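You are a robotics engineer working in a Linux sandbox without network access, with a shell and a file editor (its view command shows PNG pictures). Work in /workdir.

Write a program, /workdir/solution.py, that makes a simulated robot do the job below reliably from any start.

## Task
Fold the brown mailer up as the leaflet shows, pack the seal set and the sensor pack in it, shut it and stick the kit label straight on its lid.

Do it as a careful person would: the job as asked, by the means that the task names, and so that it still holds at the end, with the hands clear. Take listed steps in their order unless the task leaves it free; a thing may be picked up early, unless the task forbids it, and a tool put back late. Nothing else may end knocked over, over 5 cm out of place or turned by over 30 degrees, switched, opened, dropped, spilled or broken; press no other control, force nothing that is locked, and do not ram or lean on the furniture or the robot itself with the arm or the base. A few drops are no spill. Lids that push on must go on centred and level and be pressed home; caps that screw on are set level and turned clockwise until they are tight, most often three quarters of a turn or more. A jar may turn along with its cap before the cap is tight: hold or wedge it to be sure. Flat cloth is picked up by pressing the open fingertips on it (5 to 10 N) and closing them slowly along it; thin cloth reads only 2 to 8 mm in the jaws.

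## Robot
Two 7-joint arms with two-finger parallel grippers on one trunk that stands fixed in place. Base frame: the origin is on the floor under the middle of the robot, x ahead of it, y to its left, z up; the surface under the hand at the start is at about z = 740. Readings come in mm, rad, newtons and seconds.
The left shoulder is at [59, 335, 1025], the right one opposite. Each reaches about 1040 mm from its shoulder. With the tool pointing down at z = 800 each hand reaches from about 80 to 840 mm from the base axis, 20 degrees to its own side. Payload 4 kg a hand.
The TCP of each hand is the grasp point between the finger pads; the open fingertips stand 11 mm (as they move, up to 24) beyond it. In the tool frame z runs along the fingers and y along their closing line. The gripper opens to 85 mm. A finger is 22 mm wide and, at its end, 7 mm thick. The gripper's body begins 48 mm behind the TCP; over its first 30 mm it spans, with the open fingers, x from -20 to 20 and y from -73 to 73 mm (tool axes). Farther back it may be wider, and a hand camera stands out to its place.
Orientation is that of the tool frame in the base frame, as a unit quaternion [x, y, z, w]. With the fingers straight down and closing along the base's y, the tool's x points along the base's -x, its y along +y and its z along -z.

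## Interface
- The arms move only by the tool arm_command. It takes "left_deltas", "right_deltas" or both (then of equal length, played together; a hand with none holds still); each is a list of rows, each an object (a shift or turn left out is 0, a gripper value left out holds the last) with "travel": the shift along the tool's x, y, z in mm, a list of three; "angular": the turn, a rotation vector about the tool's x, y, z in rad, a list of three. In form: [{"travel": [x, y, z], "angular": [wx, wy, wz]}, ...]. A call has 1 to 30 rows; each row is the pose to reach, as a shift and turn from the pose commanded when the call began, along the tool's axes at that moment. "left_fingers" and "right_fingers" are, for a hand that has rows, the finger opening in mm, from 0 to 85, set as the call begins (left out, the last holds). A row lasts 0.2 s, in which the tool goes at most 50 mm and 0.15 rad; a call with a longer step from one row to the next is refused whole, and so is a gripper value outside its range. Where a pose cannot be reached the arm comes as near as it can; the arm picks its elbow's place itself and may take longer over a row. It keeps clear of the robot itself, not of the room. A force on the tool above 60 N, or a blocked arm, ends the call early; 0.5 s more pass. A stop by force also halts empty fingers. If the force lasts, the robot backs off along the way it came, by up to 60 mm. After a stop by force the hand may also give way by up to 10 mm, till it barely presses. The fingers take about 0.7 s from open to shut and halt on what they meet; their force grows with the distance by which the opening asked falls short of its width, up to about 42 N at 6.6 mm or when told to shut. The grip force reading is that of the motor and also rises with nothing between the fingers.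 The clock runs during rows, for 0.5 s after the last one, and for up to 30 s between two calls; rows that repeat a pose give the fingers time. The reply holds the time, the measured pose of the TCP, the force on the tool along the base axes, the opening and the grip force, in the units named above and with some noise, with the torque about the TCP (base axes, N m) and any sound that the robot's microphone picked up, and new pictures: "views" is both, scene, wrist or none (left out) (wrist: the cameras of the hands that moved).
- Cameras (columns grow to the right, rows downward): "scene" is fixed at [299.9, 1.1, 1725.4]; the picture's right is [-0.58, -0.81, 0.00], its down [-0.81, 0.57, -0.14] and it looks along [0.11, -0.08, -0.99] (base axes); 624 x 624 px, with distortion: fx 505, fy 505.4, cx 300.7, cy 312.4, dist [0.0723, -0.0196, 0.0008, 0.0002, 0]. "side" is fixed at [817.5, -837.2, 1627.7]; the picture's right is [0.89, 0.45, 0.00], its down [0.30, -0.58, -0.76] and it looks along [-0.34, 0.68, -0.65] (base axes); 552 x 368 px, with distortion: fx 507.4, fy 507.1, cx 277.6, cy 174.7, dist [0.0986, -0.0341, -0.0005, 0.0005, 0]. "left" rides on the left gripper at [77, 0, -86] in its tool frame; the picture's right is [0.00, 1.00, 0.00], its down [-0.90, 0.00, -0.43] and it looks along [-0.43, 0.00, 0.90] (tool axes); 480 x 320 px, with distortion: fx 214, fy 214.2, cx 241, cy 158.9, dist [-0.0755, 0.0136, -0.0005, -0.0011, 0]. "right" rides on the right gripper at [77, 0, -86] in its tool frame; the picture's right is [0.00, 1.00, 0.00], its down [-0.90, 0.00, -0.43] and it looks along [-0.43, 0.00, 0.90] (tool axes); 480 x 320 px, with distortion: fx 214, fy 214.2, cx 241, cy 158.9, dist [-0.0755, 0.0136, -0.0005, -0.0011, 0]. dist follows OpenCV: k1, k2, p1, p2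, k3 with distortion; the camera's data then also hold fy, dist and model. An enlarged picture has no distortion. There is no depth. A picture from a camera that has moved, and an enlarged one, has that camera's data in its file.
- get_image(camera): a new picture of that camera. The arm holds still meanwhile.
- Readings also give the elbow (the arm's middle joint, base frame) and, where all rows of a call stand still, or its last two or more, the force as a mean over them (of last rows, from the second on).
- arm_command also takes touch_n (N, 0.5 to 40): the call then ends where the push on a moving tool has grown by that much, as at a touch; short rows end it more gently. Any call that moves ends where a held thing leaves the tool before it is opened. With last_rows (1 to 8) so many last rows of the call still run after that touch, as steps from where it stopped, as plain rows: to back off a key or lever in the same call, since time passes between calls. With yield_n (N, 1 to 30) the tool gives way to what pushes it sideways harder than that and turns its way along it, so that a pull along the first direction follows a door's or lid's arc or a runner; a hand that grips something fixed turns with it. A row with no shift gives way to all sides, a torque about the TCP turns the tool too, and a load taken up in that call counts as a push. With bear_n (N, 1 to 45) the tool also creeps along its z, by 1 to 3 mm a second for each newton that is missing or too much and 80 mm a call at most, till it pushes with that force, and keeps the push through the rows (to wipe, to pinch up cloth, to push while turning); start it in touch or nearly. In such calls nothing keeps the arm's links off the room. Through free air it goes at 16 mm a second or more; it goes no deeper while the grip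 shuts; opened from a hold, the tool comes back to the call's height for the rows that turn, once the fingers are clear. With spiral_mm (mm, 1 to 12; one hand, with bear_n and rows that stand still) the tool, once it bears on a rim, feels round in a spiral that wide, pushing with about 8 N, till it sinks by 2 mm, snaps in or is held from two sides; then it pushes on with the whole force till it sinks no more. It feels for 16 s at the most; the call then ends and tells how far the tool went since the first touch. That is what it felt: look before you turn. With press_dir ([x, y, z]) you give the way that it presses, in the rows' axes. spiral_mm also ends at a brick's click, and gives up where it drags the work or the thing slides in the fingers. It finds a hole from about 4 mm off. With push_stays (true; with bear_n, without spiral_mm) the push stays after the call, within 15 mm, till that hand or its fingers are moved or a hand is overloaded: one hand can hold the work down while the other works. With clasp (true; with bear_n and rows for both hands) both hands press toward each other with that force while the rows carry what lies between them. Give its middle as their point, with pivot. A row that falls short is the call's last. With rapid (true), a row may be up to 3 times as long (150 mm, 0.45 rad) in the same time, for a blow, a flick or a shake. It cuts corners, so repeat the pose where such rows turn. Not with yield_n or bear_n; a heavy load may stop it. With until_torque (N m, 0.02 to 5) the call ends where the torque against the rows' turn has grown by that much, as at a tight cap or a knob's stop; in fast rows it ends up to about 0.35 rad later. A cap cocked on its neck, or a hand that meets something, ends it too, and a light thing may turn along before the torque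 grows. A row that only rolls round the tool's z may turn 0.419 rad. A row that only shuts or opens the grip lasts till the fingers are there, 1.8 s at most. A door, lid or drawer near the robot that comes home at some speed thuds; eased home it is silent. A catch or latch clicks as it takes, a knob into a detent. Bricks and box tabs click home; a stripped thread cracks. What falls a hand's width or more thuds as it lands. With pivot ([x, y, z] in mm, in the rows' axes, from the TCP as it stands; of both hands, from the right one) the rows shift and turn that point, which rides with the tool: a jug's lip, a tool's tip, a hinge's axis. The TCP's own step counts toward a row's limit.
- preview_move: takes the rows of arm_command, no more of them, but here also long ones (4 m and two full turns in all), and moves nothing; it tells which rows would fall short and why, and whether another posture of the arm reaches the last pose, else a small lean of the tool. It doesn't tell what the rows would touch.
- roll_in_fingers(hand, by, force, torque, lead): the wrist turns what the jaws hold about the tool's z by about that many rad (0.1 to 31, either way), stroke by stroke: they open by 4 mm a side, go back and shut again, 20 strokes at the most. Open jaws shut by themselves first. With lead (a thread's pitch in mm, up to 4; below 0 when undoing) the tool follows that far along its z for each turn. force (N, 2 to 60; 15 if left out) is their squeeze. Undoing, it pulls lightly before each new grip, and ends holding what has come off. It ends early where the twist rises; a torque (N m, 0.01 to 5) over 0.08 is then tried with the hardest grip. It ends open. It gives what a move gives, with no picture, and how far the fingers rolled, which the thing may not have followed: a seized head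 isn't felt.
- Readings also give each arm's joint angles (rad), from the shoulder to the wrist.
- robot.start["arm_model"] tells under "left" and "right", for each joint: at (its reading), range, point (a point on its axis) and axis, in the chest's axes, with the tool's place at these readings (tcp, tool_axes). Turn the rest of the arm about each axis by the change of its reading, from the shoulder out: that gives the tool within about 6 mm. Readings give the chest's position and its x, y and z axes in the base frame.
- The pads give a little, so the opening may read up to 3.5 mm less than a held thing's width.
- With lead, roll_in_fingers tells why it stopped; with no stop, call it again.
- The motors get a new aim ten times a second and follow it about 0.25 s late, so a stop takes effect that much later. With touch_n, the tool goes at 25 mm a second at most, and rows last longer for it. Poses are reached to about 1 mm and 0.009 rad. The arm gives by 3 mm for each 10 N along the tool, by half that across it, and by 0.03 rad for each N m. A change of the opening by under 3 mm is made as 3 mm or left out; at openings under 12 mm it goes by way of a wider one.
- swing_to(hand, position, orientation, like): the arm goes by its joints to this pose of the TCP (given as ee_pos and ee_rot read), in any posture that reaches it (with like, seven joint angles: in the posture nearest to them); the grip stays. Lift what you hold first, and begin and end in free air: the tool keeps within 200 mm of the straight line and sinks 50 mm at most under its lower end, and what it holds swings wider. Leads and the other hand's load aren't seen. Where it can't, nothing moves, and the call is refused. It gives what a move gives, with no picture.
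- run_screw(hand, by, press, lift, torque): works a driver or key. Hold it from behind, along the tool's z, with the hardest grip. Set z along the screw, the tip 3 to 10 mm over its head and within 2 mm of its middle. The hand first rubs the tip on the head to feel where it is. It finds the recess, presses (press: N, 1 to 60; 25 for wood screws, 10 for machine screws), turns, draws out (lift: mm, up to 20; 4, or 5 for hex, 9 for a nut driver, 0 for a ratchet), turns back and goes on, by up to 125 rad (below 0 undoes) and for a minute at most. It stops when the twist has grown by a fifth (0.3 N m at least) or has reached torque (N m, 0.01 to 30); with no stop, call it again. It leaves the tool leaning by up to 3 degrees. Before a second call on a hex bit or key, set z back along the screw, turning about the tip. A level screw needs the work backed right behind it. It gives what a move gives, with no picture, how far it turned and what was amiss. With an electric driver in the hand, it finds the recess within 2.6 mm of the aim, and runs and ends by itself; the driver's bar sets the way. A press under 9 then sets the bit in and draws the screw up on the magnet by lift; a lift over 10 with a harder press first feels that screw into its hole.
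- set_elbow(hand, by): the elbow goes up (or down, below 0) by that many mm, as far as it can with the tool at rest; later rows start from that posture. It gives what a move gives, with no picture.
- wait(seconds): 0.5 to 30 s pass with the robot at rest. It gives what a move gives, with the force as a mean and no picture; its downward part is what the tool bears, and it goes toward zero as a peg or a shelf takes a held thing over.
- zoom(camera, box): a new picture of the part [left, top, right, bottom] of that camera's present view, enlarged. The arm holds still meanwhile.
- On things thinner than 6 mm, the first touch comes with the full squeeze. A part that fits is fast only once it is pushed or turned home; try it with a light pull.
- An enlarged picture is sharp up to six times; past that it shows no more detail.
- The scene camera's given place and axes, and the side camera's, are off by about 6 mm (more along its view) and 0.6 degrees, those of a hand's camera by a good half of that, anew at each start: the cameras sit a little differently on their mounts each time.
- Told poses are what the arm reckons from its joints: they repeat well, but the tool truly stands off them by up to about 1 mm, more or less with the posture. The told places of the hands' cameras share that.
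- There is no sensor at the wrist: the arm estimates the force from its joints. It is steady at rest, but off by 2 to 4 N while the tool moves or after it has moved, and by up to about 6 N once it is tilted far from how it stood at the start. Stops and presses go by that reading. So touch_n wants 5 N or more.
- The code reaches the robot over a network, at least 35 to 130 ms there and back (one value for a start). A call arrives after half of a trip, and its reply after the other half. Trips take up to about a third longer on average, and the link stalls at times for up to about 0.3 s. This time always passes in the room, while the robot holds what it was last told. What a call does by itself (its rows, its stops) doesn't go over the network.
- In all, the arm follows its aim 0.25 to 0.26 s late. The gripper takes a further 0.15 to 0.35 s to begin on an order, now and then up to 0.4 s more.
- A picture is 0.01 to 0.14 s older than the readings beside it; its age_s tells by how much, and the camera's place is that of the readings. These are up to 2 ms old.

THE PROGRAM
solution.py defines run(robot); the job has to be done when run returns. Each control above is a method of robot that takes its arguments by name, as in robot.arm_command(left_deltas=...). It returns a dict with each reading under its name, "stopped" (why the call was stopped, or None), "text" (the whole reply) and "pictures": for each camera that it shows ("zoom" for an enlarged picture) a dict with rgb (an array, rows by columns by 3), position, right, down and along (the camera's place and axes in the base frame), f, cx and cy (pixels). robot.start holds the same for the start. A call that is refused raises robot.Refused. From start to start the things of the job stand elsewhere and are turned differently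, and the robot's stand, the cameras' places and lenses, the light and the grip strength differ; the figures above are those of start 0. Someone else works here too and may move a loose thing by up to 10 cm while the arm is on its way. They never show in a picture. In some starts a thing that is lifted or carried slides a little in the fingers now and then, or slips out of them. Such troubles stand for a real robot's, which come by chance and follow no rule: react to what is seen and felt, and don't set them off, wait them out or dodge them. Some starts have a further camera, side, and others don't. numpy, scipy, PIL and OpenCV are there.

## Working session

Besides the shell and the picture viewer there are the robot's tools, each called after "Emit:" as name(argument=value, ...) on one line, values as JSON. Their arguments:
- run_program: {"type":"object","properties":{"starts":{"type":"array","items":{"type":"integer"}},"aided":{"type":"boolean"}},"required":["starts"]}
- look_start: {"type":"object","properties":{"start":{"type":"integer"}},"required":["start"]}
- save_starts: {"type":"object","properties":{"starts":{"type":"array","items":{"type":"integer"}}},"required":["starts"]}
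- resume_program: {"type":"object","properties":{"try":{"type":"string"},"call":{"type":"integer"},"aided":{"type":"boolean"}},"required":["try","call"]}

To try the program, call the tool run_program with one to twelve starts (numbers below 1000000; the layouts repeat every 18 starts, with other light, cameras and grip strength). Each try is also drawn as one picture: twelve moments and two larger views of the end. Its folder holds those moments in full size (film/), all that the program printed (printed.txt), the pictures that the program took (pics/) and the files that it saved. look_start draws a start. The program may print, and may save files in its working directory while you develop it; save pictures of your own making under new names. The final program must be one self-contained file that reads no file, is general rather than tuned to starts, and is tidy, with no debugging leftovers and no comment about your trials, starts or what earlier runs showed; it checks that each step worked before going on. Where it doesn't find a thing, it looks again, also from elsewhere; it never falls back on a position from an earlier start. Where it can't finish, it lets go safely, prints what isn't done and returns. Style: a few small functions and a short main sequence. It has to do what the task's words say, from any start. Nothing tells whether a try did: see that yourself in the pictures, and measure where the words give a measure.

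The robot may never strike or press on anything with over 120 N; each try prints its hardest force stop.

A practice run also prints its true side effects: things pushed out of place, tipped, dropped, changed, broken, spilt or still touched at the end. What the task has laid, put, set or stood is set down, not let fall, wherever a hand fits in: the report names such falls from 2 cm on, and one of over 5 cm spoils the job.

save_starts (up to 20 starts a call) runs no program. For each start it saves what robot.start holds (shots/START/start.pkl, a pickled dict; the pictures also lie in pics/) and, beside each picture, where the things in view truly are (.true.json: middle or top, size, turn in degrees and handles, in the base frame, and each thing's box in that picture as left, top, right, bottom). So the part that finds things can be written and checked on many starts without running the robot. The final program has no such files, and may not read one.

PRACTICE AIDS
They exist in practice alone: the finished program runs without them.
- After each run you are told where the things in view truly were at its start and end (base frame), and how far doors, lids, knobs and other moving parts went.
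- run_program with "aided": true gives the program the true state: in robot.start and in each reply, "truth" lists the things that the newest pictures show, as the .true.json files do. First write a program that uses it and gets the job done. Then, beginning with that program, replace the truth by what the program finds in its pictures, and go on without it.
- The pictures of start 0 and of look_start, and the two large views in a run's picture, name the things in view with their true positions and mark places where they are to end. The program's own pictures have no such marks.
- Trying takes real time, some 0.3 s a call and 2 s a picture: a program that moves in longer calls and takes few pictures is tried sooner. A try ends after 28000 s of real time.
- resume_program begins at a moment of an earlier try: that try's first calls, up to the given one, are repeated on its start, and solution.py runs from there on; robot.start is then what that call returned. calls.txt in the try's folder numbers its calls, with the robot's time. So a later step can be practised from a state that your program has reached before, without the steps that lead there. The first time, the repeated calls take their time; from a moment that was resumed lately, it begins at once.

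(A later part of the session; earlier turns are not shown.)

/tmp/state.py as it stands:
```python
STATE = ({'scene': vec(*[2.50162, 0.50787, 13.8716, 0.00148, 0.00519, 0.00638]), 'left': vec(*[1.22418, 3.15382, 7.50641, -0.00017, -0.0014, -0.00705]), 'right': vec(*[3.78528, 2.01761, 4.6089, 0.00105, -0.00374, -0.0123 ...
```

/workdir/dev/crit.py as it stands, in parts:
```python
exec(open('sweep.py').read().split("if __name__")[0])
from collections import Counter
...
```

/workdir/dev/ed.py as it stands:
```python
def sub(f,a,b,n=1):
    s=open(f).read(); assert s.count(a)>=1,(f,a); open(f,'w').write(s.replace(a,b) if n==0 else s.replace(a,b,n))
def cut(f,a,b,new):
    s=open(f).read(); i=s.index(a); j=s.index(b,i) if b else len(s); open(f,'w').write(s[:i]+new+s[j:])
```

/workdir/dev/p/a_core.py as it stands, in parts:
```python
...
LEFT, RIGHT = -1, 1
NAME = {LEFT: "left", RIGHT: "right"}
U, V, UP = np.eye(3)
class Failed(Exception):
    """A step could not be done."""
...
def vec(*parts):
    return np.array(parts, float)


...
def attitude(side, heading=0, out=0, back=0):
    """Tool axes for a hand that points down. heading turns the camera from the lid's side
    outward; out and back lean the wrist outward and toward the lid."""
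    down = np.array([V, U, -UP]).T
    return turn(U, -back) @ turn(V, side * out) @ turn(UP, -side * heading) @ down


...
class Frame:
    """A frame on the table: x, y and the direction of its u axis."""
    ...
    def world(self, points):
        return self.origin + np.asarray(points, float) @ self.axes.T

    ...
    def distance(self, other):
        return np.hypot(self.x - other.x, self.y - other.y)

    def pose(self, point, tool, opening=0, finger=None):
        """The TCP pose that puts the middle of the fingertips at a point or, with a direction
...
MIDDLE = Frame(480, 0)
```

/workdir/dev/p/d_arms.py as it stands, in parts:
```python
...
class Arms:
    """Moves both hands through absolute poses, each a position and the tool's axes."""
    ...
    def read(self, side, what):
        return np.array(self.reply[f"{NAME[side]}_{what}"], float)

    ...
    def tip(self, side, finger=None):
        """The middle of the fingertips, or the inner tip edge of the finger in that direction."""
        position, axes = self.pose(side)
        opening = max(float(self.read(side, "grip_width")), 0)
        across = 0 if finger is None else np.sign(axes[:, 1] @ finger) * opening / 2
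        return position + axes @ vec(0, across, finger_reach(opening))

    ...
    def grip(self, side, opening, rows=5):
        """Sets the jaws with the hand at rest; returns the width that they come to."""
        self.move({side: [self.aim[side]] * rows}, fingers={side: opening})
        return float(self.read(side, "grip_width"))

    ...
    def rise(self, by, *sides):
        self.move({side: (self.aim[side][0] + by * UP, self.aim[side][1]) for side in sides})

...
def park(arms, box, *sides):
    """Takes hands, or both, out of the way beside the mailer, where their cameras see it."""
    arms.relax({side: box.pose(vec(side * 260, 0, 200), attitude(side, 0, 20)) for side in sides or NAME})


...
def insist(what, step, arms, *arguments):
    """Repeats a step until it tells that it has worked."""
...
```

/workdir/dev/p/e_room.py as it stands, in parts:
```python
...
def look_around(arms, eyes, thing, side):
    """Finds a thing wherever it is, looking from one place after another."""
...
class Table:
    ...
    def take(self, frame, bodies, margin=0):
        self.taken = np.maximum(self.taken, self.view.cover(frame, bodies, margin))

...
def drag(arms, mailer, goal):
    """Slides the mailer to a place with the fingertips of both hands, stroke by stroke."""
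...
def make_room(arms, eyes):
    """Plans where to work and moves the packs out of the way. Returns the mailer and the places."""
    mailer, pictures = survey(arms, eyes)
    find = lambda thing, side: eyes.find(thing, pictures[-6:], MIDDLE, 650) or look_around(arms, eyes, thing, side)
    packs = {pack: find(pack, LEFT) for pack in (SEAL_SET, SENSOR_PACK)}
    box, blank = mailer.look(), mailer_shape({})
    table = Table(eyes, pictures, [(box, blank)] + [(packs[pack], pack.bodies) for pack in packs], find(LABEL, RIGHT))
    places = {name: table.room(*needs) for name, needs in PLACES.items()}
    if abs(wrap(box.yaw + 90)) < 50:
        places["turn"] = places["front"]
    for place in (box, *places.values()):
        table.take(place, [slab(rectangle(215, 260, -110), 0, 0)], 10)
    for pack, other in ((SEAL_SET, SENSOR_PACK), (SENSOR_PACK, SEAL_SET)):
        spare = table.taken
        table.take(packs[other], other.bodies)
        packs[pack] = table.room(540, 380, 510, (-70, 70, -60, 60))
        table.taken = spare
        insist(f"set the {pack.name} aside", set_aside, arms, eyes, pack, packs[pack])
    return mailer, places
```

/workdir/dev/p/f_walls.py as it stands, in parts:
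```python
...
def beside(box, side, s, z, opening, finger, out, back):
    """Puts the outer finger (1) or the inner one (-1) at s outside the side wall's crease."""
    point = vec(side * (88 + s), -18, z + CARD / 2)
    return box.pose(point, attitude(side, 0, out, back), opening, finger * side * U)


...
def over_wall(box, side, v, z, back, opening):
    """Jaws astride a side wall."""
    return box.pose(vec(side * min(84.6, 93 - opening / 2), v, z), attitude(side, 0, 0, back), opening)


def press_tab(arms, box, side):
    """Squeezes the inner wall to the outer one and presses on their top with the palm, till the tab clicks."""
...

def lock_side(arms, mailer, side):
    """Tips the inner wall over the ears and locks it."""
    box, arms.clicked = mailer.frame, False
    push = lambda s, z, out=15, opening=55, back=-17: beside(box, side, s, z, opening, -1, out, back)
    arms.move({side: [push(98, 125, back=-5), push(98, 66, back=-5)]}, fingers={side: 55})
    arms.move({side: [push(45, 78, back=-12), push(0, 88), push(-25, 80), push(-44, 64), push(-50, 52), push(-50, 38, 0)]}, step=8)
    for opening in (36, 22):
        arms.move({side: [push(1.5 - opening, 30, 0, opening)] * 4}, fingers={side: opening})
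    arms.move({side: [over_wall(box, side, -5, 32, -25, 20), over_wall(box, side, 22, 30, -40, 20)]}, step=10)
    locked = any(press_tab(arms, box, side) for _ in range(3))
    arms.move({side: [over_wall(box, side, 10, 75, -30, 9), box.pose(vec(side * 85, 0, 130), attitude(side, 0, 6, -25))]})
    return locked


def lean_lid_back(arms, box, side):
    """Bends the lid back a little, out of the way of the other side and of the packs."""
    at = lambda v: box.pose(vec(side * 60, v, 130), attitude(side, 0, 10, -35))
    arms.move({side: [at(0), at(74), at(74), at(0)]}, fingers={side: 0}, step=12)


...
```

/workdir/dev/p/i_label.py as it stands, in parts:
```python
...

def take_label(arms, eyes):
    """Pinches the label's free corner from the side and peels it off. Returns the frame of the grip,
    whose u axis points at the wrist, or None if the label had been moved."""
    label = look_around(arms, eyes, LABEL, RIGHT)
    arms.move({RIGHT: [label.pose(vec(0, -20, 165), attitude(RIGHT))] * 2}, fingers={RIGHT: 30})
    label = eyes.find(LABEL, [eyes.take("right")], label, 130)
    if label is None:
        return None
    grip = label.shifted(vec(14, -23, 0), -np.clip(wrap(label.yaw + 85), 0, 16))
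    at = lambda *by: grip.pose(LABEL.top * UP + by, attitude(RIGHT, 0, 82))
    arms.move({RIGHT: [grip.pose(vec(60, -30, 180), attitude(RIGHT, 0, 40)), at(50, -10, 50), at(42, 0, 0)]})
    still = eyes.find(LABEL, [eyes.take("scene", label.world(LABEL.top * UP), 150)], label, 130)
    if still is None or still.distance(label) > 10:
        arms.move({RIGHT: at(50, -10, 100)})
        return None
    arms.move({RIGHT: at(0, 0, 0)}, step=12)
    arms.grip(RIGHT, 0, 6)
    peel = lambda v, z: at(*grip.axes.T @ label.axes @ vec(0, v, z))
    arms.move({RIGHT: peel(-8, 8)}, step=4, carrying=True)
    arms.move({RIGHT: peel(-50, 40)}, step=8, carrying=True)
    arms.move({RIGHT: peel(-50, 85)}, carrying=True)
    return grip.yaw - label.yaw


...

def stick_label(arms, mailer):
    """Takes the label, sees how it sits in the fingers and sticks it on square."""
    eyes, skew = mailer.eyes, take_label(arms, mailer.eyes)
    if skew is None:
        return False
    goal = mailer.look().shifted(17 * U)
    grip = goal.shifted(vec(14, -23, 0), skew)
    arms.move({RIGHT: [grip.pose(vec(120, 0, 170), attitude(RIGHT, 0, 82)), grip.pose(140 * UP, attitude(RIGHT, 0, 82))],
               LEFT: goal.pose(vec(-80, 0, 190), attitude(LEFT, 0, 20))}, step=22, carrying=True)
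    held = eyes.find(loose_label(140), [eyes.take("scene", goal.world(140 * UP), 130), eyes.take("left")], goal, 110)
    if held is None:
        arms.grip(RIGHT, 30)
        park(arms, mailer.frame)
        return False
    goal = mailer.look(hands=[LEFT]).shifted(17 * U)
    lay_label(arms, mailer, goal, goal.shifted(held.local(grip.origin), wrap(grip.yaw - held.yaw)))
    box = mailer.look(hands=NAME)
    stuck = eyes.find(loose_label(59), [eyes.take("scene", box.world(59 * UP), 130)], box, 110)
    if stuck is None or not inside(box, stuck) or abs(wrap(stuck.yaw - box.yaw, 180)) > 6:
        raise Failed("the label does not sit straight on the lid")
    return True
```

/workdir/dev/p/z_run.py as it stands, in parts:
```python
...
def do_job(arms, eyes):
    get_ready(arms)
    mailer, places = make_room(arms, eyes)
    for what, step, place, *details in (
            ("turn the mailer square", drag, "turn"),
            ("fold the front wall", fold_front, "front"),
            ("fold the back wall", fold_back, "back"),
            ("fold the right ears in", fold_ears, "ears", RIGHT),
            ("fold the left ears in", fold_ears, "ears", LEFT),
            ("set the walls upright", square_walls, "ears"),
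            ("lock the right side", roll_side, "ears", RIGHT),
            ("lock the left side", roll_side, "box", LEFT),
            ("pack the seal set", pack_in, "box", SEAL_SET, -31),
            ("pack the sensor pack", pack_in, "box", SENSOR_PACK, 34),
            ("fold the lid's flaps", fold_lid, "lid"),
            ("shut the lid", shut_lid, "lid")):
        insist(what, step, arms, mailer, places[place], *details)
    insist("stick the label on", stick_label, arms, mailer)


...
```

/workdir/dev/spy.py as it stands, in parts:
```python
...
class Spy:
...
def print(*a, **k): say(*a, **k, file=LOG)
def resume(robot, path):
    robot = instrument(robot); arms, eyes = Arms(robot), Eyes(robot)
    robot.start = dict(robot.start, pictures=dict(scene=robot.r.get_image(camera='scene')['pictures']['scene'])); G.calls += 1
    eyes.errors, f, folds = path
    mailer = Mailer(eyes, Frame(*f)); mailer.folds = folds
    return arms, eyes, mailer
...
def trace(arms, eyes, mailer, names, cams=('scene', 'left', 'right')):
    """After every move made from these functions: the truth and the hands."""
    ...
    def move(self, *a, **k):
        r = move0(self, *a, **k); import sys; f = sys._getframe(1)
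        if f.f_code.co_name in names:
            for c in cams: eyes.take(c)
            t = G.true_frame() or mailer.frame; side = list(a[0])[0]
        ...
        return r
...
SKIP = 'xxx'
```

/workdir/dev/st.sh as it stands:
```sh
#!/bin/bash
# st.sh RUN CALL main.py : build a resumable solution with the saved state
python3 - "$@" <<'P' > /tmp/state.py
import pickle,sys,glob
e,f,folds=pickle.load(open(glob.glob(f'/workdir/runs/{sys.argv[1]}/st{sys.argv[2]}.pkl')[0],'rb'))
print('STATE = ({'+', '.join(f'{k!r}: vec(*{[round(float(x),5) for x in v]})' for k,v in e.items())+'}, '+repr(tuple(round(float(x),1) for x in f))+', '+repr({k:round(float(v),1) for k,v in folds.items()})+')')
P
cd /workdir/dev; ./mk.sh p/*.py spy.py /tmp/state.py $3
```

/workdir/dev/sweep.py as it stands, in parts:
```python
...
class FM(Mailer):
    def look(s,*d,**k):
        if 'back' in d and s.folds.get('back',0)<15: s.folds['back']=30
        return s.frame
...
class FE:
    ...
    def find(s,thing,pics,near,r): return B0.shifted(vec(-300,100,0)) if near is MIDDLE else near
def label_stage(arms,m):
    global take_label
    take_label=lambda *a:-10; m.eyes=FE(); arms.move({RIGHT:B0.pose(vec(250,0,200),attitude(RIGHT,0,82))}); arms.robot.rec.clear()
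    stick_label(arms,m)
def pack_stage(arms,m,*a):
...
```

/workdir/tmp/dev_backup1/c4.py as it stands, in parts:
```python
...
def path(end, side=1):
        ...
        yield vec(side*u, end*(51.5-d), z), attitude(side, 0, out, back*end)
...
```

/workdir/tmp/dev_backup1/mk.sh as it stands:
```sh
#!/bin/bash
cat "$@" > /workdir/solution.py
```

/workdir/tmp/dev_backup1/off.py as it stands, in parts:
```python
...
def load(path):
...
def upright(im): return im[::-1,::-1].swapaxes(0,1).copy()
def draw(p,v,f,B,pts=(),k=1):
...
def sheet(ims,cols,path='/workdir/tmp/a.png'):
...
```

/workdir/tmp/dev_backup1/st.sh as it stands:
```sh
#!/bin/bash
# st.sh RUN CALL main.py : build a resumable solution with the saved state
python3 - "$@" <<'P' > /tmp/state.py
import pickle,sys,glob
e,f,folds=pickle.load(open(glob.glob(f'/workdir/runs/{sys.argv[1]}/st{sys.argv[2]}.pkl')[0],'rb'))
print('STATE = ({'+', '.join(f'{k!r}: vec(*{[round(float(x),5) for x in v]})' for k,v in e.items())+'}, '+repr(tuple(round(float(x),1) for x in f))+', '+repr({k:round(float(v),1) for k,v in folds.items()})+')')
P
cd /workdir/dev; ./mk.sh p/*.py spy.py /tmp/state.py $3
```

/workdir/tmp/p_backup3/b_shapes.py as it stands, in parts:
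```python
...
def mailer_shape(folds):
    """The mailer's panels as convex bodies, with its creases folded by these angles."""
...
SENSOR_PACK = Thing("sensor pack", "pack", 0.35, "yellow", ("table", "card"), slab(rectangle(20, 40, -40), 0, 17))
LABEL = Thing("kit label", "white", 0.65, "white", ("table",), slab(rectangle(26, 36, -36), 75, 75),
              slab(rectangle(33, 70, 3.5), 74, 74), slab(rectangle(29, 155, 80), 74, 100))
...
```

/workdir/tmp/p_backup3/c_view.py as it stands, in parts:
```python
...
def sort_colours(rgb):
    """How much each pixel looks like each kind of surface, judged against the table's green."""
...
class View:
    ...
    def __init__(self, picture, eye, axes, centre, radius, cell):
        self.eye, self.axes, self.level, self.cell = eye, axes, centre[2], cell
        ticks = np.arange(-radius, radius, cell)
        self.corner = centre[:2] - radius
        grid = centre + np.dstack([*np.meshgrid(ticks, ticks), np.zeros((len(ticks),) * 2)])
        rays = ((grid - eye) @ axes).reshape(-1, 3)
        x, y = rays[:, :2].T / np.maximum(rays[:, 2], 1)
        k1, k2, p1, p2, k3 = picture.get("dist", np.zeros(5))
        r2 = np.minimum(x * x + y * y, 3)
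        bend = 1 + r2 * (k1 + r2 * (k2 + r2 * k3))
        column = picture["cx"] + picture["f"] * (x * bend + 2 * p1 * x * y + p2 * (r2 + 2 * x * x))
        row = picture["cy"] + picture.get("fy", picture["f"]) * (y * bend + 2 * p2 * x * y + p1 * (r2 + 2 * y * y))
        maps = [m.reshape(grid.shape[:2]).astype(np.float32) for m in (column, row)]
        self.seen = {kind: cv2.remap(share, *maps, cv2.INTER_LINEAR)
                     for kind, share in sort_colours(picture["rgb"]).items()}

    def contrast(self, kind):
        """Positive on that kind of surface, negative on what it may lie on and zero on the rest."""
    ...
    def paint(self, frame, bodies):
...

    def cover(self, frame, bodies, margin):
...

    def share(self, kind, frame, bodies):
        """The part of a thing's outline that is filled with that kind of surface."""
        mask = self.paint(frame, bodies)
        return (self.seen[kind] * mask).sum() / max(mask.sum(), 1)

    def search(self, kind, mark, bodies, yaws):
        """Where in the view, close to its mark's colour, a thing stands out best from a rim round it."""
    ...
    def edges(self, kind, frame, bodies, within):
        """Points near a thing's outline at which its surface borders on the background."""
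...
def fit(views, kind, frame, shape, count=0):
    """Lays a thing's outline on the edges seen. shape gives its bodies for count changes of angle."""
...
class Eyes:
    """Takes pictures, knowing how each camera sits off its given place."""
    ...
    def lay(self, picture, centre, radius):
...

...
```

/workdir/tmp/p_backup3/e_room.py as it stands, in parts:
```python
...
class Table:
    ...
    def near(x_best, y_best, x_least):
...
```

Emit:
resume_program(try="058_start0", call=210, aided=true)

```text
start 0: the program ran to its end; ended at 462 s after 60 calls; force stops 0; side effects: sk box front is still touched; sk box right front ear is still touched; sk box right side is still touched; sk box right inner is still touched; sk box right roll is still touched; picture: runs/059_start0/film.png
truly, at the start (base frame, mm): brown mailer middle [368.0, -28.0, 741.0], turned -108.0 degrees; seal set middle [571.0, 192.0, 748.0], turned -169.0 degrees; brown mailer inside top [371.0, -29.0, 743.0], turned -108.0 degrees; sensor pack middle [469.0, 273.0, 748.0], turned 141.0 degrees; kit label middle [508.0, -305.0, 815.0], turned -79.0 degrees; brown mailer right lid wing middle [488.0, -171.0, 741.0], turned to 0.0 degrees (shut 90.0, open 0.0); label dispenser middle [592.0, -289.0, 797.0], turned -79.0 degrees; brown mailer lid middle [518.0, -78.0, 741.0], turned to -0.0 degrees (shut 90.0, open 0.0); brown mailer tuck flap middle [589.0, -102.0, 741.0], turned to -0.0 degrees (shut 90.0, open 0.0); brown mailer right back ear middle [408.0, -155.0, 741.0], turned to 0.0 degrees (shut 90.0, open 0.0); brown mailer back wall middle [444.0, -53.0, 741.0], turned to -0.0 degrees (shut 90.0, open 0.0); brown mailer left inner wall middle [424.0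, 142.0, 741.0], turned to -0.0 degrees (shut 90.0, open 0.0); brown mailer left wall top middle [415.0, 113.0, 741.0], turned to -0.0 degrees (shut 90.0, open 0.0); brown mailer left lid wing middle [549.0, 14.0, 741.0], turned to 0.0 degrees (shut 90.0, open 0.0); brown mailer right outer wall middle [331.0, -139.0, 741.0], turned to -0.0 degrees (shut 90.0, open 0.0); brown mailer left outer wall middle [405.0, 83.0, 741.0], turned to -0.0 degrees (shut 90.0, open 0.0)
truly, at the end (base frame, mm): brown mailer middle [415.0, 80.0, 798.0], turned -87.0 degrees; seal set middle [541.0, 398.0, 748.0], turned -180.0 degrees; brown mailer inside top [419.0, 81.0, 799.0], turned -87.0 degrees; sensor pack middle [539.0, 495.0, 748.0], turned 180.0 degrees; kit label middle [508.0, -305.0, 815.0], turned -79.0 degrees; brown mailer right front ear middle [389.0, 29.0, 874.0], turned to 85.7 degrees (shut 90.0, open 0.0); brown mailer right inner wall middle [418.0, 24.0, 907.0], turned to 127.4 degrees (shut 90.0, open 0.0); brown mailer right outer wall middle [419.0, 6.0, 882.0], turned to 38.1 degrees (shut 90.0, open 0.0); brown mailer right wall top middle [420.0, -1.0, 913.0], turned to -4.7 degrees (shut 90.0, open 0.0); brown mailer front wall middle [363.0, 95.0, 820.0], turned to 90.5 degrees (shut 90.0, open 0.0); brown mailer left front ear middle [381.0, 162.0, 763.0], turned to 85.6 degrees (shut 90.0, open 0.0); brown mailer right back ear middle [449.0, 32.0, 876.0], turned to 80.8 degrees (shut 90.0, open 0.0); brown mailer left outer wall middle [409.0, 176.0, 741.0], turned to 39.9 degrees (shut 90.0, open 0.0); brown mailer left back ear middle [441.0, 165.0, 765.0], turned to 87.6 degrees (shut 90.0, open 0.0); brown mailer left wall top middle [408.0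, 208.0, 742.0], turned to 0.8 degrees (shut 90.0, open 0.0); brown mailer right lid wing middle [469.0, 76.0, 943.0], turned to 0.1 degrees (shut 90.0, open 0.0)
truly, parts that move: brown mailer right lid wing turns from 90 (shut) to 0 (open) degrees: 0 at the start, 0 to 0.1 on the way, 0.1 at the end; brown mailer lid turns from 90 (shut) to 0 (open) degrees: -0 at the start, -3.7 to 39 on the way, 4.8 at the end; brown mailer tuck flap turns from 90 (shut) to 0 (open) degrees: -0 at the start, -0.3 to 5.1 on the way, 1.2 at the end; brown mailer right back ear turns from 90 (shut) to 0 (open) degrees: 0 at the start, -42.7 to 171.1 on the way, 80.8 at the end; brown mailer back wall turns from 90 (shut) to 0 (open) degrees: -0 at the start, -1.3 to 154.9 on the way, 84.4 at the end; brown mailer left inner wall turns from 90 (shut) to 0 (open) degrees: -0 at the start, -0 to 1.9 on the way, 0.9 at the end; brown mailer left wall top turns from 90 (shut) to 0 (open) degrees: -0 at the start, -0.4 to 1.2 on the way, 0.8 at the end; brown mailer left lid wing turns from 90 (shut) to 0 (open) degrees: 0 at the start, 0 to 1.1 on the way, 1.1 at the end
  lock_:905 (407,102,-90) [213.7 -18.2  60.2] F[0. 1. 1.] w55 F=90 B=78 rfe=85 rO=42 rI=30
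  lock_:906 (407,103,-90) [ 67.1 -19.2  39.7] F[ 0. -0.  2.] w56 F=90 B=78 rfe=89 rbe=88 rO=85 rT=6 rI=100
  lock_:908 (407,103,-90) [ 72.9 -19.2  36.1] F[0. 1. 6.] w56 F=90 B=78 rfe=89 rbe=87 rO=80 rT=4 rI=104
  lock_:908 (407,102,-90) [ 79.3 -19.3  35.3] F[-1.  2.  3.] w56 F=90 B=78 rfe=88 rbe=85 rO=73 rT=6 rI=108
  lock_:909 (422,105,-88) [79.5 -9.5 36.8] F[ -0. -16.  10.] w56 F=87 B=78 rfe=87 rbe=85 rO=73 rT=6 rI=109
  lock_:911 (415,80,-87) [ 53.5 -18.3 131.2] F[-15.  -6. -10.] w52 F=90 rfe=86 rbe=81 rO=38 rT=-5 rI=127
```

```bash
cd /workdir/dev; ls ../runs/058_start3/pics | grep -E '^(33[6-8]|43[1-7]|45[5-6]).*png' | tr '\n' ' '; ls ../runs/058_start3/pics | wc -l;  ls ../runs/058_start3/pics | tail -8
```

```text
455_right.png 456_zoom.png 272
508_right.json
508_right.png
510_scene.json
510_scene.png
511_right.json
511_right.png
513_right.json
513_right.png
```

```bash
cd /workdir/dev; cat >> off.py <<'E'
def pics(run):
    d=f'/workdir/runs/{run}/'; names=[f[:-4] for f in sorted(glob.glob(d+'pics/*.png')) if not os.path.basename(f).startswith('000')]
    calls=[int(l.split()[0]) for l in open(d+'calls.txt') if l.split()[-1] in ('get_image','zoom')]
    assert len(calls)==len(names),(len(calls),len(names))
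    return {c:dict(load(n),camera={'zoom':'scene'}.get(n.split('_')[-1],n.split('_')[-1])) for c,n in zip(calls,names)}
def eyes_of(run,call):
    c=max(k for k in (int(os.path.basename(f)[2:-4]) for f in glob.glob(f'/workdir/runs/{run}/st*.pkl')) if k<=call)
    e=Eyes(None); e.errors,f,folds=pickle.load(open(f'/workdir/runs/{run}/st{c}.pkl','rb')); return e,Frame(*f),folds
def show(run,calls,cols=3,size=(480,320)):
    P=pics(run); sheet([cv2.putText(cv2.resize(P[c]['rgb'][...,::-1].copy(),size),str(c),(4,16),0,.6,(0,255,255),2) for c in calls],cols)
E
python3 - <<'E'
exec(open('off.py').read())
show('058_start3',[337,431,432,435,437,456])
E
```

```text
(no output)
```

View /workdir/tmp/a.png

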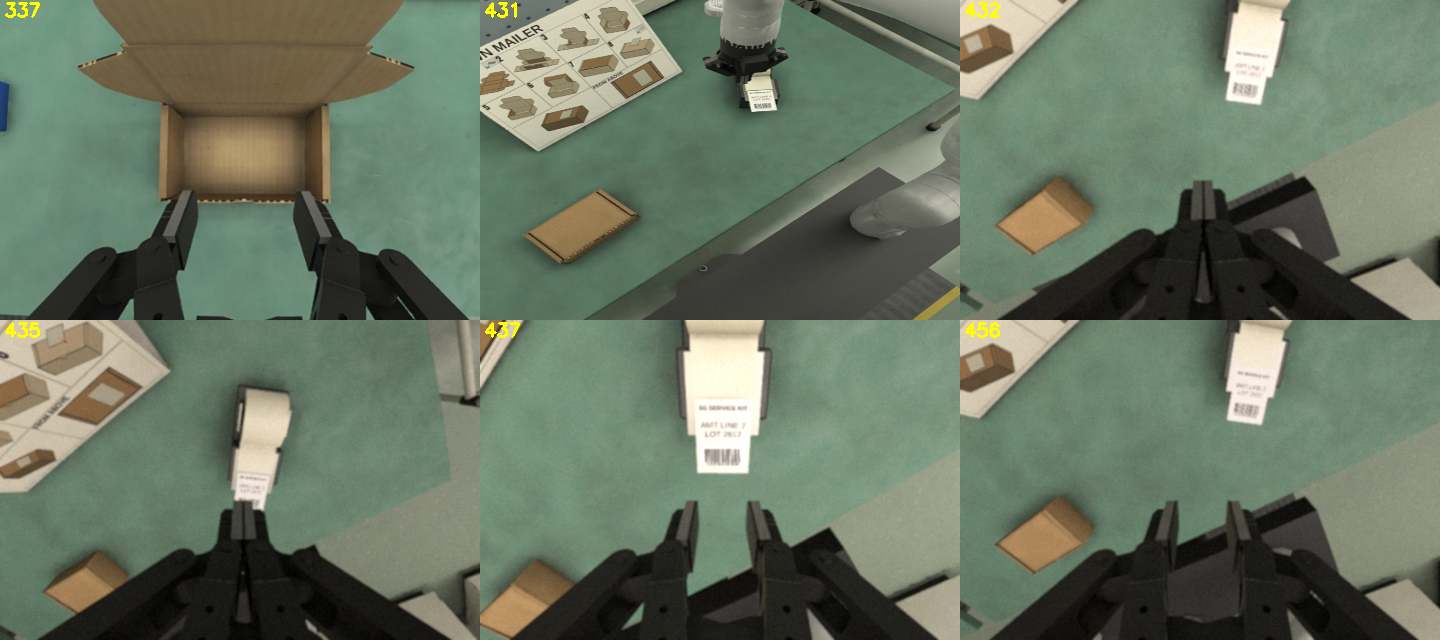

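```bash
cd /workdir/dev; grep -E '^(31[89]|32[0-9]|33[0-6]) ' ../runs/058_start3/joints.txt | sed 's/| r .*//' | cut -c1-150; cat > fdbg.py <<'E'
def fdbg(self, thing, picture, near, radius):
    level = thing.top * UP
    place = self.lay(picture, near.world(level), radius).search(thing.kind, thing.mark, thing.bodies, range(-175, 0, 5))
    view = self.lay(picture, place.world(level), 130)
    place = fit([view], thing.kind, place, lambda _: thing.bodies[:2])[0]
    rim = view.cover(place, thing.bodies[:1], 12) & ~view.cover(place, thing.bodies, 4)
    ground = sum(view.seen[kind][rim].mean() for kind in thing.grounds)
    filled, marked = (view.share(kind, place, thing.bodies) for kind in (thing.kind, thing.mark))
    x, y = (view.edges(thing.kind, place, thing.bodies[:1], 2.5) - place.origin[:2]).T
    print(f'({place.x:.0f},{place.y:.0f},{place.yaw:.0f}) fill {filled:.2f} mark {marked:.2f} ground {ground:.2f} outline {len(np.unique(np.degrees(np.arctan2(y, x)) // 10)) / 36:.2f}')
    cls=np.uint8(255*np.dstack([view.seen[thing.kind],view.seen['table'],view.seen['card']]))
    return np.vstack([cv2.resize(draw(picture,view,place,thing.bodies),(260,260)),cv2.resize(upright(cls),(260,260))])
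E
python3 - <<'E'
exec(open('off.py').read()); exec(open('fdbg.py').read())
P=pics('058_start3'); e=eyes_of('058_start3',430)[0]
sheet([fdbg(e,LABEL,P[c],MIDDLE,650) for c in (431,432,434,435,456)]+[fdbg(e,LABEL,P[437],Frame(462,-413),130)],6)
E
```

```text
322 look_around:551 l [ 450.  330. 1044.] -0.11 0.21 -0.13 1.63 0.03 1.30 -0.55 F[-0. -1.  0.] w0 
325 pick:630 l [528. 410. 839.] -0.41 0.51 -0.23 2.21 0.00 -0.04 0.23 F[-1. -1.  1.] w75 
327 pick:634 l [529. 411. 790.] -0.38 0.64 -0.18 2.23 0.01 -0.20 0.24 F[-1. -0.  1.] w75 
328 pick:635 l [529. 411. 767.] -0.37 0.71 -0.17 2.24 0.01 -0.28 0.24 F[-1. -1.  1.] w75 
329 pick:635 l [529. 411. 768.] -0.37 0.70 -0.17 2.24 0.01 -0.28 0.24 F[-2. -1.  1.] w49 
330 pack_in:963 l [502. 308. 789.] 0.02 0.61 -0.07 2.35 -0.25 -0.32 0.17 F[-1. -1.  1.] w45 
331 pack_in:968 l [502. 308. 789.] 0.02 0.61 -0.07 2.35 -0.24 -0.32 0.17 F[-1. -0.  1.] w58 
332 pack_in:970 l [476. 283. 876.] 0.38 0.31 0.26 2.35 -0.39 0.00 0.22 F[-0.  0. -0.] w58 
333 relax:478 l [460. 268. 963.] 0.99 0.06 0.80 2.26 0.15 0.36 -0.33 F[-1. -1.  1.] w58 
334 relax:481 l [460. 269. 963.] -0.29 0.35 -0.24 1.80 -0.30 1.05 0.23 F[ 0. -1.  0.] w58 
336 lies_well:945 l [411.   1. 912.] 1.33 0.43 0.43 1.97 0.44 0.53 -1.30 F[-2. -0. -0.] w58 
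(672,-4,-92) fill 0.78 mark 0.78 ground 0.75 outline 0.44
(461,-414,-128) fill 0.58 mark 0.58 ground 0.98 outline 0.56
(462,-413,-127) fill 0.84 mark 0.84 ground 0.76 outline 0.47
(464,-416,-128) fill 0.89 mark 0.89 ground 0.58 outline 0.33
(461,-414,-128) fill 0.59 mark 0.59 ground 0.98 outline 0.58
(462,-414,-127) fill 0.59 mark 0.59 ground 0.97 outline 0.58
```

```bash
cd /workdir/dev; python3 - <<'E'
from ed import *
f='p/c_view.py'
sub(f,'''                     for kind, share in sort_colours(picture["rgb"]).items()}
''','''                     for kind, share in sort_colours(picture["rgb"]).items()}
        self.shown = cv2.remap(np.ones(picture["rgb"].shape[:2], np.float32), *maps, cv2.INTER_LINEAR)
''')
sub(f,'''        """The part of a thing's outline that is filled with that kind of surface."""
        mask = self.paint(frame, bodies)
''','''        """The part of a thing's outline, as far as it is in view, that is filled with that kind of surface."""
        mask = self.paint(frame, bodies) * self.shown
''')
sub('p/b_shapes.py','"white", 0.65,','"white", 0.74,')
f='p/f_walls.py'
cut(f,'def lock_side','def lean_lid','''def lock_side(arms, mailer, side):
    """Tips the inner wall over the ears and locks it."""
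    box, arms.clicked = mailer.frame, False
    push = lambda s, z, out=15, opening=47, back=-17: beside(box, side, s, z, opening, -1, out, back)
    arms.move({side: [push(98, 125, back=-5), push(98, 66, back=-5)]}, fingers={side: 47})
    arms.move({side: [push(45, 78, back=-12), push(0, 88), push(-25, 82), push(-38, 68), push(-41, 55), push(-42, 44, 0)]}, step=8)
    for opening, z in ((35, 37), (22, 30)):
        arms.move({side: [push(1.5 - opening, z, 0, opening)] * 4}, fingers={side: opening})
    if arms.read(side, "grip_width") > 32:
        arms.grip(side, 70)
        arms.rise(90, side)
        return False
    arms.move({side: [over_wall(box, side, -5, 32, -25, 20), over_wall(box, side, 22, 30, -40, 20)]}, step=10)
    locked = any(press_tab(arms, box, side) for _ in range(3))
    arms.move({side: [over_wall(box, side, 10, 75, -30, 9), box.pose(vec(side * 85, 0, 130), attitude(side, 0, 6, -25))]})
    return locked


''')
E
python3 - <<'E'
exec(open('off.py').read()); exec(open('fdbg.py').read())
for run in ('058_start3','058_start0','056_start0'):
    P=pics(run); e=eyes_of(run,30)[0]; print(run)
    for c in list(P)[3:9]+([431,432,434,435,456] if run=='058_start3' else []): print(c,P[c]['camera'],end=' '); fdbg(e,LABEL,P[c],MIDDLE,650)
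P=pics('058_start3'); e=eyes_of('058_start3',430)[0]; fdbg(e,LABEL,P[437],Frame(462,-413),130)
E
cat > t2.py <<'E'
def run(robot):
    global SKIP; SKIP = r'\b(lid|[l][fb]e|tuck|l[OTI])=\S+ ?'
    arms, eyes, mailer = resume(robot, STATE)
    arms.aim[LEFT] = (arms.aim[LEFT][0] - 3 * UP, arms.aim[LEFT][1])
    trace(arms, eyes, mailer, ('lock_side','press_tab'), ['scene', 'right', 'left'])
    lock_side(arms, mailer, RIGHT)
    say(open('log.txt').read())
E
./st.sh 058_start0 210 t2.py
```

```text
058_start3
11 scene (462,-412,-127) fill 0.83 mark 0.83 ground 0.76 outline 0.47
12 left (461,-416,-126) fill 0.72 mark 0.72 ground 0.33 outline 0.22
13 right (668,-201,-48) fill 0.84 mark 0.84 ground 0.60 outline 0.17
16 scene (672,-7,-89) fill 0.79 mark 0.79 ground 0.67 outline 0.28
17 left (575,100,-88) fill 0.46 mark 0.46 ground 0.76 outline 0.14
18 right (461,-415,-128) fill 0.89 mark 0.89 ground 0.98 outline 0.56
431 scene (672,-4,-92) fill 0.78 mark 0.78 ground 0.75 outline 0.44
432 right (461,-414,-128) fill 0.92 mark 0.92 ground 0.98 outline 0.56
434 scene (462,-413,-127) fill 0.84 mark 0.84 ground 0.76 outline 0.47
435 right (464,-416,-128) fill 0.89 mark 0.89 ground 0.58 outline 0.33
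456 right (461,-414,-128) fill 0.92 mark 0.92 ground 0.98 outline 0.58
058_start0
11 scene (950,-25,-175) fill 0.90 mark 0.90 ground 0.00 outline 0.03
12 left (508,-305,-79) fill 0.78 mark 0.78 ground 0.98 outline 0.56
13 right (507,-304,-80) fill 0.90 mark 0.90 ground 0.96 outline 0.56
16 scene (508,-304,-80) fill 0.80 mark 0.80 ground 0.94 outline 0.58
17 left (571,215,-81) fill 0.50 mark 0.50 ground 0.95 outline 0.14
18 right (507,-304,-79) fill 0.91 mark 0.91 ground 0.96 outline 0.56
056_start0
11 scene (950,-25,-175) fill 0.90 mark 0.90 ground 0.01 outline 0.03
12 left (508,-306,-78) fill 0.77 mark 0.77 ground 0.98 outline 0.56
13 right (507,-304,-80) fill 0.90 mark 0.90 ground 0.97 outline 0.56
16 scene (508,-304,-80) fill 0.80 mark 0.80 ground 0.94 outline 0.58
17 left (571,215,-81) fill 0.50 mark 0.50 ground 0.95 outline 0.14
18 right (507,-304,-79) fill 0.91 mark 0.91 ground 0.97 outline 0.56
(462,-414,-127) fill 0.90 mark 0.90 ground 0.97 outline 0.58
```

Emit:
resume_program(try="058_start0", call=210, aided=true)

```text
start 0: the program ran to its end; ended at 438 s after 72 calls; force stops 0; side effects: sk box front is still touched; picture: runs/060_start0/film.png
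truly, at the start (base frame, mm): brown mailer middle [368.0, -28.0, 741.0], turned -108.0 degrees; seal set middle [571.0, 192.0, 748.0], turned -169.0 degrees; brown mailer inside top [371.0, -29.0, 743.0], turned -108.0 degrees; sensor pack middle [469.0, 273.0, 748.0], turned 141.0 degrees; kit label middle [508.0, -305.0, 815.0], turned -79.0 degrees; brown mailer right lid wing middle [488.0, -171.0, 741.0], turned to 0.0 degrees (shut 90.0, open 0.0); label dispenser middle [592.0, -289.0, 797.0], turned -79.0 degrees; brown mailer lid middle [518.0, -78.0, 741.0], turned to -0.0 degrees (shut 90.0, open 0.0); brown mailer tuck flap middle [589.0, -102.0, 741.0], turned to -0.0 degrees (shut 90.0, open 0.0); brown mailer right back ear middle [408.0, -155.0, 741.0], turned to 0.0 degrees (shut 90.0, open 0.0); brown mailer back wall middle [444.0, -53.0, 741.0], turned to -0.0 degrees (shut 90.0, open 0.0); brown mailer left inner wall middle [424.0, 142.0, 741.0], turned to -0.0 degrees (shut 90.0, open 0.0); brown mailer left wall top middle [415.0, 113.0, 741.0], turned to -0.0 degrees (shut 90.0, open 0.0); brown mailer left lid wing middle [549.0, 14.0, 741.0], turned to 0.0 degrees (shut 90.0, open 0.0); brown mailer right outer wall middle [331.0, -139.0, 741.0], turned to -0.0 degrees (shut 90.0, open 0.0); brown mailer left outer wall middle [405.0, 83.0, 741.0], turned to -0.0 degrees (shut 90.0, open 0.0)
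truly, at the end (base frame, mm): brown mailer middle [408.0, 101.0, 745.0], turned -90.0 degrees; seal set middle [541.0, 398.0, 748.0], turned -180.0 degrees; brown mailer inside top [412.0, 101.0, 747.0], turned -90.0 degrees; sensor pack middle [539.0, 495.0, 748.0], turned 180.0 degrees; kit label middle [508.0, -305.0, 815.0], turned -79.0 degrees; brown mailer front wall middle [356.0, 102.0, 772.0], turned to 90.4 degrees (shut 90.0, open 0.0); brown mailer left front ear middle [378.0, 191.0, 770.0], turned to 77.6 degrees (shut 90.0, open 0.0); brown mailer right lid wing middle [456.0, 5.0, 854.0], turned to 0.1 degrees (shut 90.0, open 0.0); brown mailer right wall top middle [407.0, 17.0, 804.0], turned to 78.6 degrees (shut 90.0, open 0.0); brown mailer left back ear middle [437.0, 187.0, 772.0], turned to 87.9 degrees (shut 90.0, open 0.0); brown mailer left outer wall middle [408.0, 218.0, 744.0], turned to 0.6 degrees (shut 90.0, open 0.0); brown mailer tuck flap middle [450.0, 104.0, 927.0], turned to 1.1 degrees (shut 90.0, open 0.0); brown mailer back wall middle [459.0, 102.0, 775.0], turned to 88.5 degrees (shut 90.0, open 0.0); brown mailer lid middle [456.0, 103.0, 853.0], turned to 4.5 degrees (shut 90.0, open 0.0); brown mailer right inner wall middle [407.0, 20.0, 777.0], turned to 100.5 degrees (shut 90.0, open 0.0); brown mailer right outer wall middle [407.0, 13.0, 775.0], turned to 89.6 degrees (shut 90.0, open 0.0)
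truly, parts that move: brown mailer right lid wing turns from 90 (shut) to 0 (open) degrees: 0 at the start, 0 to 0.1 on the way, 0.1 at the end; brown mailer lid turns from 90 (shut) to 0 (open) degrees: -0 at the start, -0 to 4.8 on the way, 4.5 at the end; brown mailer tuck flap turns from 90 (shut) to 0 (open) degrees: -0 at the start, -0 to 1.1 on the way, 1.1 at the end; brown mailer right back ear turns from 90 (shut) to 0 (open) degrees: 0 at the start, 0 to 90 on the way, 89.4 at the end; brown mailer back wall turns from 90 (shut) to 0 (open) degrees: -0 at the start, -0 to 88.5 on the way, 88.5 at the end; brown mailer left inner wall turns from 90 (shut) to 0 (open) degrees: -0 at the start, -0 to 0.9 on the way, 0.9 at the end; brown mailer left wall top turns from 90 (shut) to 0 (open) degrees: -0 at the start, -0 to 0.9 on the way, 0.9 at the end; brown mailer left lid wing turns from 90 (shut) to 0 (open) degrees: 0 at the start, 0 to 1.1 on the way, 1.1 at the end
  lock_:906 (407,102,-90) [209.5 -18.8  61.5] F[0. 1. 1.] w47 F=90 B=78 rfe=85 rO=42 rI=30
  lock_:907 (407,102,-90) [ 69.5 -19.1  46.1] F[-0. -0.  3.] w47 F=90 B=78 rfe=89 rbe=89 rO=87 rT=10 rI=110
  lock_:909 (407,103,-90) [ 73.2 -18.8  39.2] F[-0.  2.  2.] w35 F=90 B=78 rfe=89 rbe=89 rO=90 rT=9 rI=124
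  lock_:909 (407,102,-90) [ 79.4 -18.8  33.5] F[ 0. -1. 10.] w21 F=90 B=78 rfe=92 rbe=90 rO=90 rT=30 rI=129
  lock_:914 (408,101,-90) [79.3 18.9 30.6] F[-4. -2.  4.] w22 F=89 B=79 rfe=90 rbe=90 rO=90 rT=31 rI=127
  press:891 (407,100,-91) [80.7 22.9 23.4] F[-2.  0.  4.] w22 F=89 B=79 rfe=90 rbe=90 rO=90 rT=38 rI=126
  press:895 (407,102,-90) [85.2 23.1 18. ] F[1. 1. 7.] w10 F=90 B=79 rfe=90 rbe=90 rO=90 rT=58 rI=120
  press:895 (407,102,-90) [85.  23.2 15. ] F[ 1. -0. 12.] w10 F=90 B=79 rfe=90 rbe=90 rO=90 rT=58 rI=120
  press:895 (407,102,-90) [85.1 22.9 14. ] F[ 2. -1. 22.] w10 F=90 B=80 rfe=90 rbe=90 rO=90 rT=59 rI=120
  press:895 (407,102,-90) [85.1 22.7 13.5] F[ 3. -4. 28.] w10 F=90 B=80 rfe=90 rbe=90 rO=90 rT=62 rI=117
  press:895 (407,102,-90) [85.1 22.7 12.9] F[ 4. -4. 32.] w10 F=90 B=80 rfe=90 rbe=90 rO=90 rT=65 rI=115
  press:895 (407,102,-90) [85.3 22.5 12.3] F[ 4. -5. 37.] w10 F=90 B=81 rfe=90 rbe=90 rO=90 rT=69 rI=111
  press:895 (407,102,-90) [85.1 22.4 11.6] F[ 4. -4. 41.] w10 F=90 B=81 rfe=90 rbe=90 rO=90 rT=73 rI=107
   !#56 press_tab:895 heard: click
  press:895 (407,103,-90) [85.2 22.5 10.7] F[ 5. -6. 46.] w10 F=90 B=82 rfe=90 rbe=89 rO=90 rT=81 rI=99
  press:897 (408,101,-90) [85.4 20.8 21.8] F[1. 3. 0.] w10 F=91 B=88 rfe=90 rbe=90 rO=90 rT=80 rI=100
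  press:898 (408,101,-90) [82.9 21.1 22.4] F[-0.  1.  2.] w20 F=91 B=88 rfe=90 rbe=89 rO=90 rT=79 rI=100
  lock_:916 (408,101,-90) [ 84.7  -1.1 130.9] F[1. 0. 3.] w20 F=90 B=88 rO=90 rT=79 rI=100
```

```bash
cd /workdir/dev; ls ../runs/058_start3/st4*.pkl ../runs/058_start3/st2?.pkl| tr '\n' ' '; cat > t2.py <<'E'
def run(robot):
    arms, eyes, mailer = resume(robot, STATE)
    move0 = Arms.move
    def move(self, paths, step=35, *a, **k):
        if step != 12: return move0(self, paths, step, *a, **k)
        rows = {s: self.rows(s, p, step) for s, p in paths.items()}
        for i in range(0, 36, 4):
            move0(self, {s: r[i:i + 4] or r[-1:] for s, r in rows.items()}, 13)
            print(i, *[f"{self.tip(s)} F{self.read(s, 'force').round()}" for s in NAME])
        raise Failed()
    Arms.move = move
    park(arms, Frame(440, 0))
    try: drag(arms, mailer, Frame(402, 100))
    except Failed: pass
    say(open('log.txt').read())
E
./st.sh 058_start3 43 t2.py
```

```text
../runs/058_start3/st20.pkl ../runs/058_start3/st409.pkl ../runs/058_start3/st410.pkl ../runs/058_start3/st429.pkl ../runs/058_start3/st43.pkl ../runs/058_start3/st45.pkl 
```

Emit:
resume_program(try="058_start3", call=43)

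```text
start 3: the program ran to its end; ended at 100 s after 16 calls; force stops 0; side effects: sk box back is still touched; sk box left side is still touched; picture: runs/061_start3/film.png
truly, at the start (base frame, mm): brown mailer middle [340.0, -116.0, 741.0], turned -103.0 degrees; seal set middle [569.0, 50.0, 748.0], turned -91.0 degrees; brown mailer inside top [344.0, -117.0, 743.0], turned -103.0 degrees; sensor pack middle [483.0, 130.0, 748.0], turned -122.0 degrees; kit label middle [465.0, -415.0, 815.0], turned -127.0 degrees; brown mailer left inner wall middle [380.0, 59.0, 741.0], turned to -0.0 degrees (shut 90.0, open 0.0); brown mailer left wall top middle [373.0, 29.0, 741.0], turned to -0.0 degrees (shut 90.0, open 0.0); brown mailer left back ear middle [440.0, -29.0, 741.0], turned to 0.0 degrees (shut 90.0, open 0.0); brown mailer left outer wall middle [366.0, -2.0, 741.0], turned to -0.0 degrees (shut 90.0, open 0.0); brown mailer left lid wing middle [517.0, -56.0, 741.0], turned to 0.0 degrees (shut 90.0, open 0.0); label dispenser middle [533.0, -466.0, 797.0], turned -127.0 degrees; brown mailer left front ear middle [287.0, 6.0, 741.0], turned to -0.0 degrees (shut 90.0, open 0.0); brown mailer right lid wing middle [473.0, -247.0, 741.0], turned to 0.0 degrees (shut 90.0, open 0.0); brown mailer right back ear middle [393.0, -239.0, 741.0], turned to 0.0 degrees (shut 90.0, open 0.0); brown mailer back wall middle [418.0, -134.0, 741.0], turned to -0.0 degrees (shut 90.0, open 0.0); brown mailer right inner wall middle [300.0, -292.0, 741.0], turned to -0.0 degrees (shut 90.0, open 0.0)
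truly, at the end (base frame, mm): brown mailer middle [412.0, 110.0, 742.0], turned -92.0 degrees; seal set middle [539.0, 411.0, 748.0], turned 180.0 degrees; brown mailer inside top [416.0, 110.0, 743.0], turned -92.0 degrees; sensor pack middle [538.0, 508.0, 748.0], turned -180.0 degrees; kit label middle [465.0, -415.0, 815.0], turned -127.0 degrees; brown mailer left wall top middle [418.0, 259.0, 742.0], turned to 1.2 degrees (shut 90.0, open 0.0); brown mailer left outer wall middle [417.0, 227.0, 741.0], turned to -0.0 degrees (shut 90.0, open 0.0); brown mailer back wall middle [492.0, 107.0, 741.0], turned to 0.0 degrees (shut 90.0, open 0.0); brown mailer left inner wall middle [419.0, 290.0, 742.0], turned to 0.0 degrees (shut 90.0, open 0.0); brown mailer left back ear middle [495.0, 215.0, 742.0], turned to 1.2 degrees (shut 90.0, open 0.0); brown mailer right back ear middle [487.0, 0.0, 742.0], turned to 0.2 degrees (shut 90.0, open 0.0); brown mailer right outer wall middle [408.0, -7.0, 742.0], turned to 0.1 degrees (shut 90.0, open 0.0); brown mailer lid middle [571.0, 104.0, 741.0], turned to 0.0 degrees (shut 90.0, open 0.0); brown mailer right lid wing middle [567.0, 7.0, 742.0], turned to 0.1 degrees (shut 90.0, open 0.0); brown mailer left front ear middle [338.0, 220.0, 742.0], turned to 0.4 degrees (shut 90.0, open 0.0); brown mailer right wall top middle [407.0, -39.0, 742.0], turned to 0.0 degrees (shut 90.0, open 0.0)
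truly, parts that move: brown mailer left inner wall turns from 90 (shut) to 0 (open) degrees: -0 at the start, -0 to 0.1 on the way, 0 at the end; brown mailer left wall top turns from 90 (shut) to 0 (open) degrees: -0 at the start, -0 to 1.3 on the way, 1.2 at the end; brown mailer left back ear turns from 90 (shut) to 0 (open) degrees: 0 at the start, 0 to 1.4 on the way, 1.2 at the end; brown mailer left outer wall turns from 90 (shut) to 0 (open) degrees: -0 at the start, -0.1 to -0 on the way, -0 at the end; brown mailer left lid wing turns from 90 (shut) to 0 (open) degrees: 0 at the start, 0 to 0 on the way, 0 at the end; brown mailer left front ear turns from 90 (shut) to 0 (open) degrees: -0 at the start, -0 to 0.4 on the way, 0.4 at the end; brown mailer right lid wing turns from 90 (shut) to 0 (open) degrees: 0 at the start, 0 to 0.1 on the way, 0.1 at the end; brown mailer right back ear turns from 90 (shut) to 0 (open) degrees: 0 at the start, 0 to 0.2 on the way, 0.2 at the end
 #5 t84 drag:598 (339,-116,257) err | 
 #7 t87 drag:612 (339,-116,257) err | 
0 [395.7 -39.5 742.9] F[-0. -0.  4.] [ 370.3 -213.5  742.7] F[-1.  4.  2.]
4 [403.5  -8.9 742.7] F[-1. -3.  8.] [ 381.4 -183.2  742.3] F[-2. -4. 12.]
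8 [413.2  34.4 742.6] F[-1. -5.  7.] [ 396.3 -138.7  742.5] F[-1. -3. 10.]
12 [422.9  78.6 742.7] F[-1. -4.  7.] [411.4 -95.3 742.6] F[-2. -3.  9.]
16 [432.6 122.8 742.5] F[-2. -5.  8.] [426.2 -51.8 742.5] F[ 0. -2.  9.]
20 [442.2 166.3 742.5] F[-0. -4. 10.] [441.4  -8.6 742.6] F[-2. -4. 10.]
24 [451.6 209.1 742.5] F[ 0. -5.  9.] [456.1  35.3 742.4] F[-2. -3.  8.]
28 [458.1 242.7 742.5] F[ 1. -4.  9.] [468.6  69.2 742.3] F[-2. -2. 10.]
32 [451.3 243.9 742.6] F[ 2. -0.  4.] [474.2  71.1 742.4] F[-0. -0.  4.]
```

```bash
cd /workdir/dev; python3 - <<'E'
from ed import *
f='p/i_label.py'
cut(f,'def take_label','    grip = label.shifted','''def see_label(arms, eyes, label):
    """Where exactly the label is, seen from close above where it was, or else looked for anew."""
    for _ in range(4):
        arms.move({RIGHT: [label.pose(vec(0, -15, 170), attitude(RIGHT))] * 2}, fingers={RIGHT: 30})
        found = eyes.find(LABEL, [eyes.take("right")], label, 150)
        if found and found.distance(label) < 20:
            return found
        label = found or look_around(arms, eyes, LABEL, RIGHT)
    raise Failed("could not find the kit label")


def take_label(arms, eyes, label):
    """Pinches the label's free corner from the side and peels it off. Returns the angle of the hand
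    to the label, or None if the label had been moved."""
''')
sub(f,'def stick_label(arms, mailer):','def stick_label(arms, mailer, label):')
sub(f,'''    eyes, skew = mailer.eyes, take_label(arms, mailer.eyes)
''','''    eyes = mailer.eyes
    skew = take_label(arms, eyes, see_label(arms, eyes, label))
''')
f='p/z_run.py'
sub(f,'''shut_lid, "lid")):''','''shut_lid, "lid"),
            ("stick the label on", stick_label, "label")):''')
sub(f,'''    insist("stick the label on", stick_label, arms, mailer)
''','')
f='p/e_room.py'
sub(f,'''    box, blank = mailer.look(), mailer_shape({})
''','''    box, blank, label = mailer.look(), mailer_shape({}), find(LABEL, RIGHT)
''')
sub(f,'for pack in packs], find(LABEL, RIGHT))','for pack in packs], label)')
sub(f,'    return mailer, places\n','    return mailer, dict(places, label=label)\n')
sub('sweep.py','global take_label\n','global take_label, see_label\n    see_label=lambda *a:0\n')
sub('sweep.py','    stick_label(arms,m)','    stick_label(arms,m,0)')
E
cat > t2.py <<'E'
def run(robot):
    arms, eyes, mailer = resume(robot, STATE)
    park(arms, mailer.frame)
    mailer.look("lid", hands=NAME)
    try: print(stick_label(arms, mailer, Frame(461, -415, -128)))
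    except Failed as e: print(e)
    say(open('log.txt').read())
E
./st.sh 058_start3 429 t2.py
```

```text
(no output)
```

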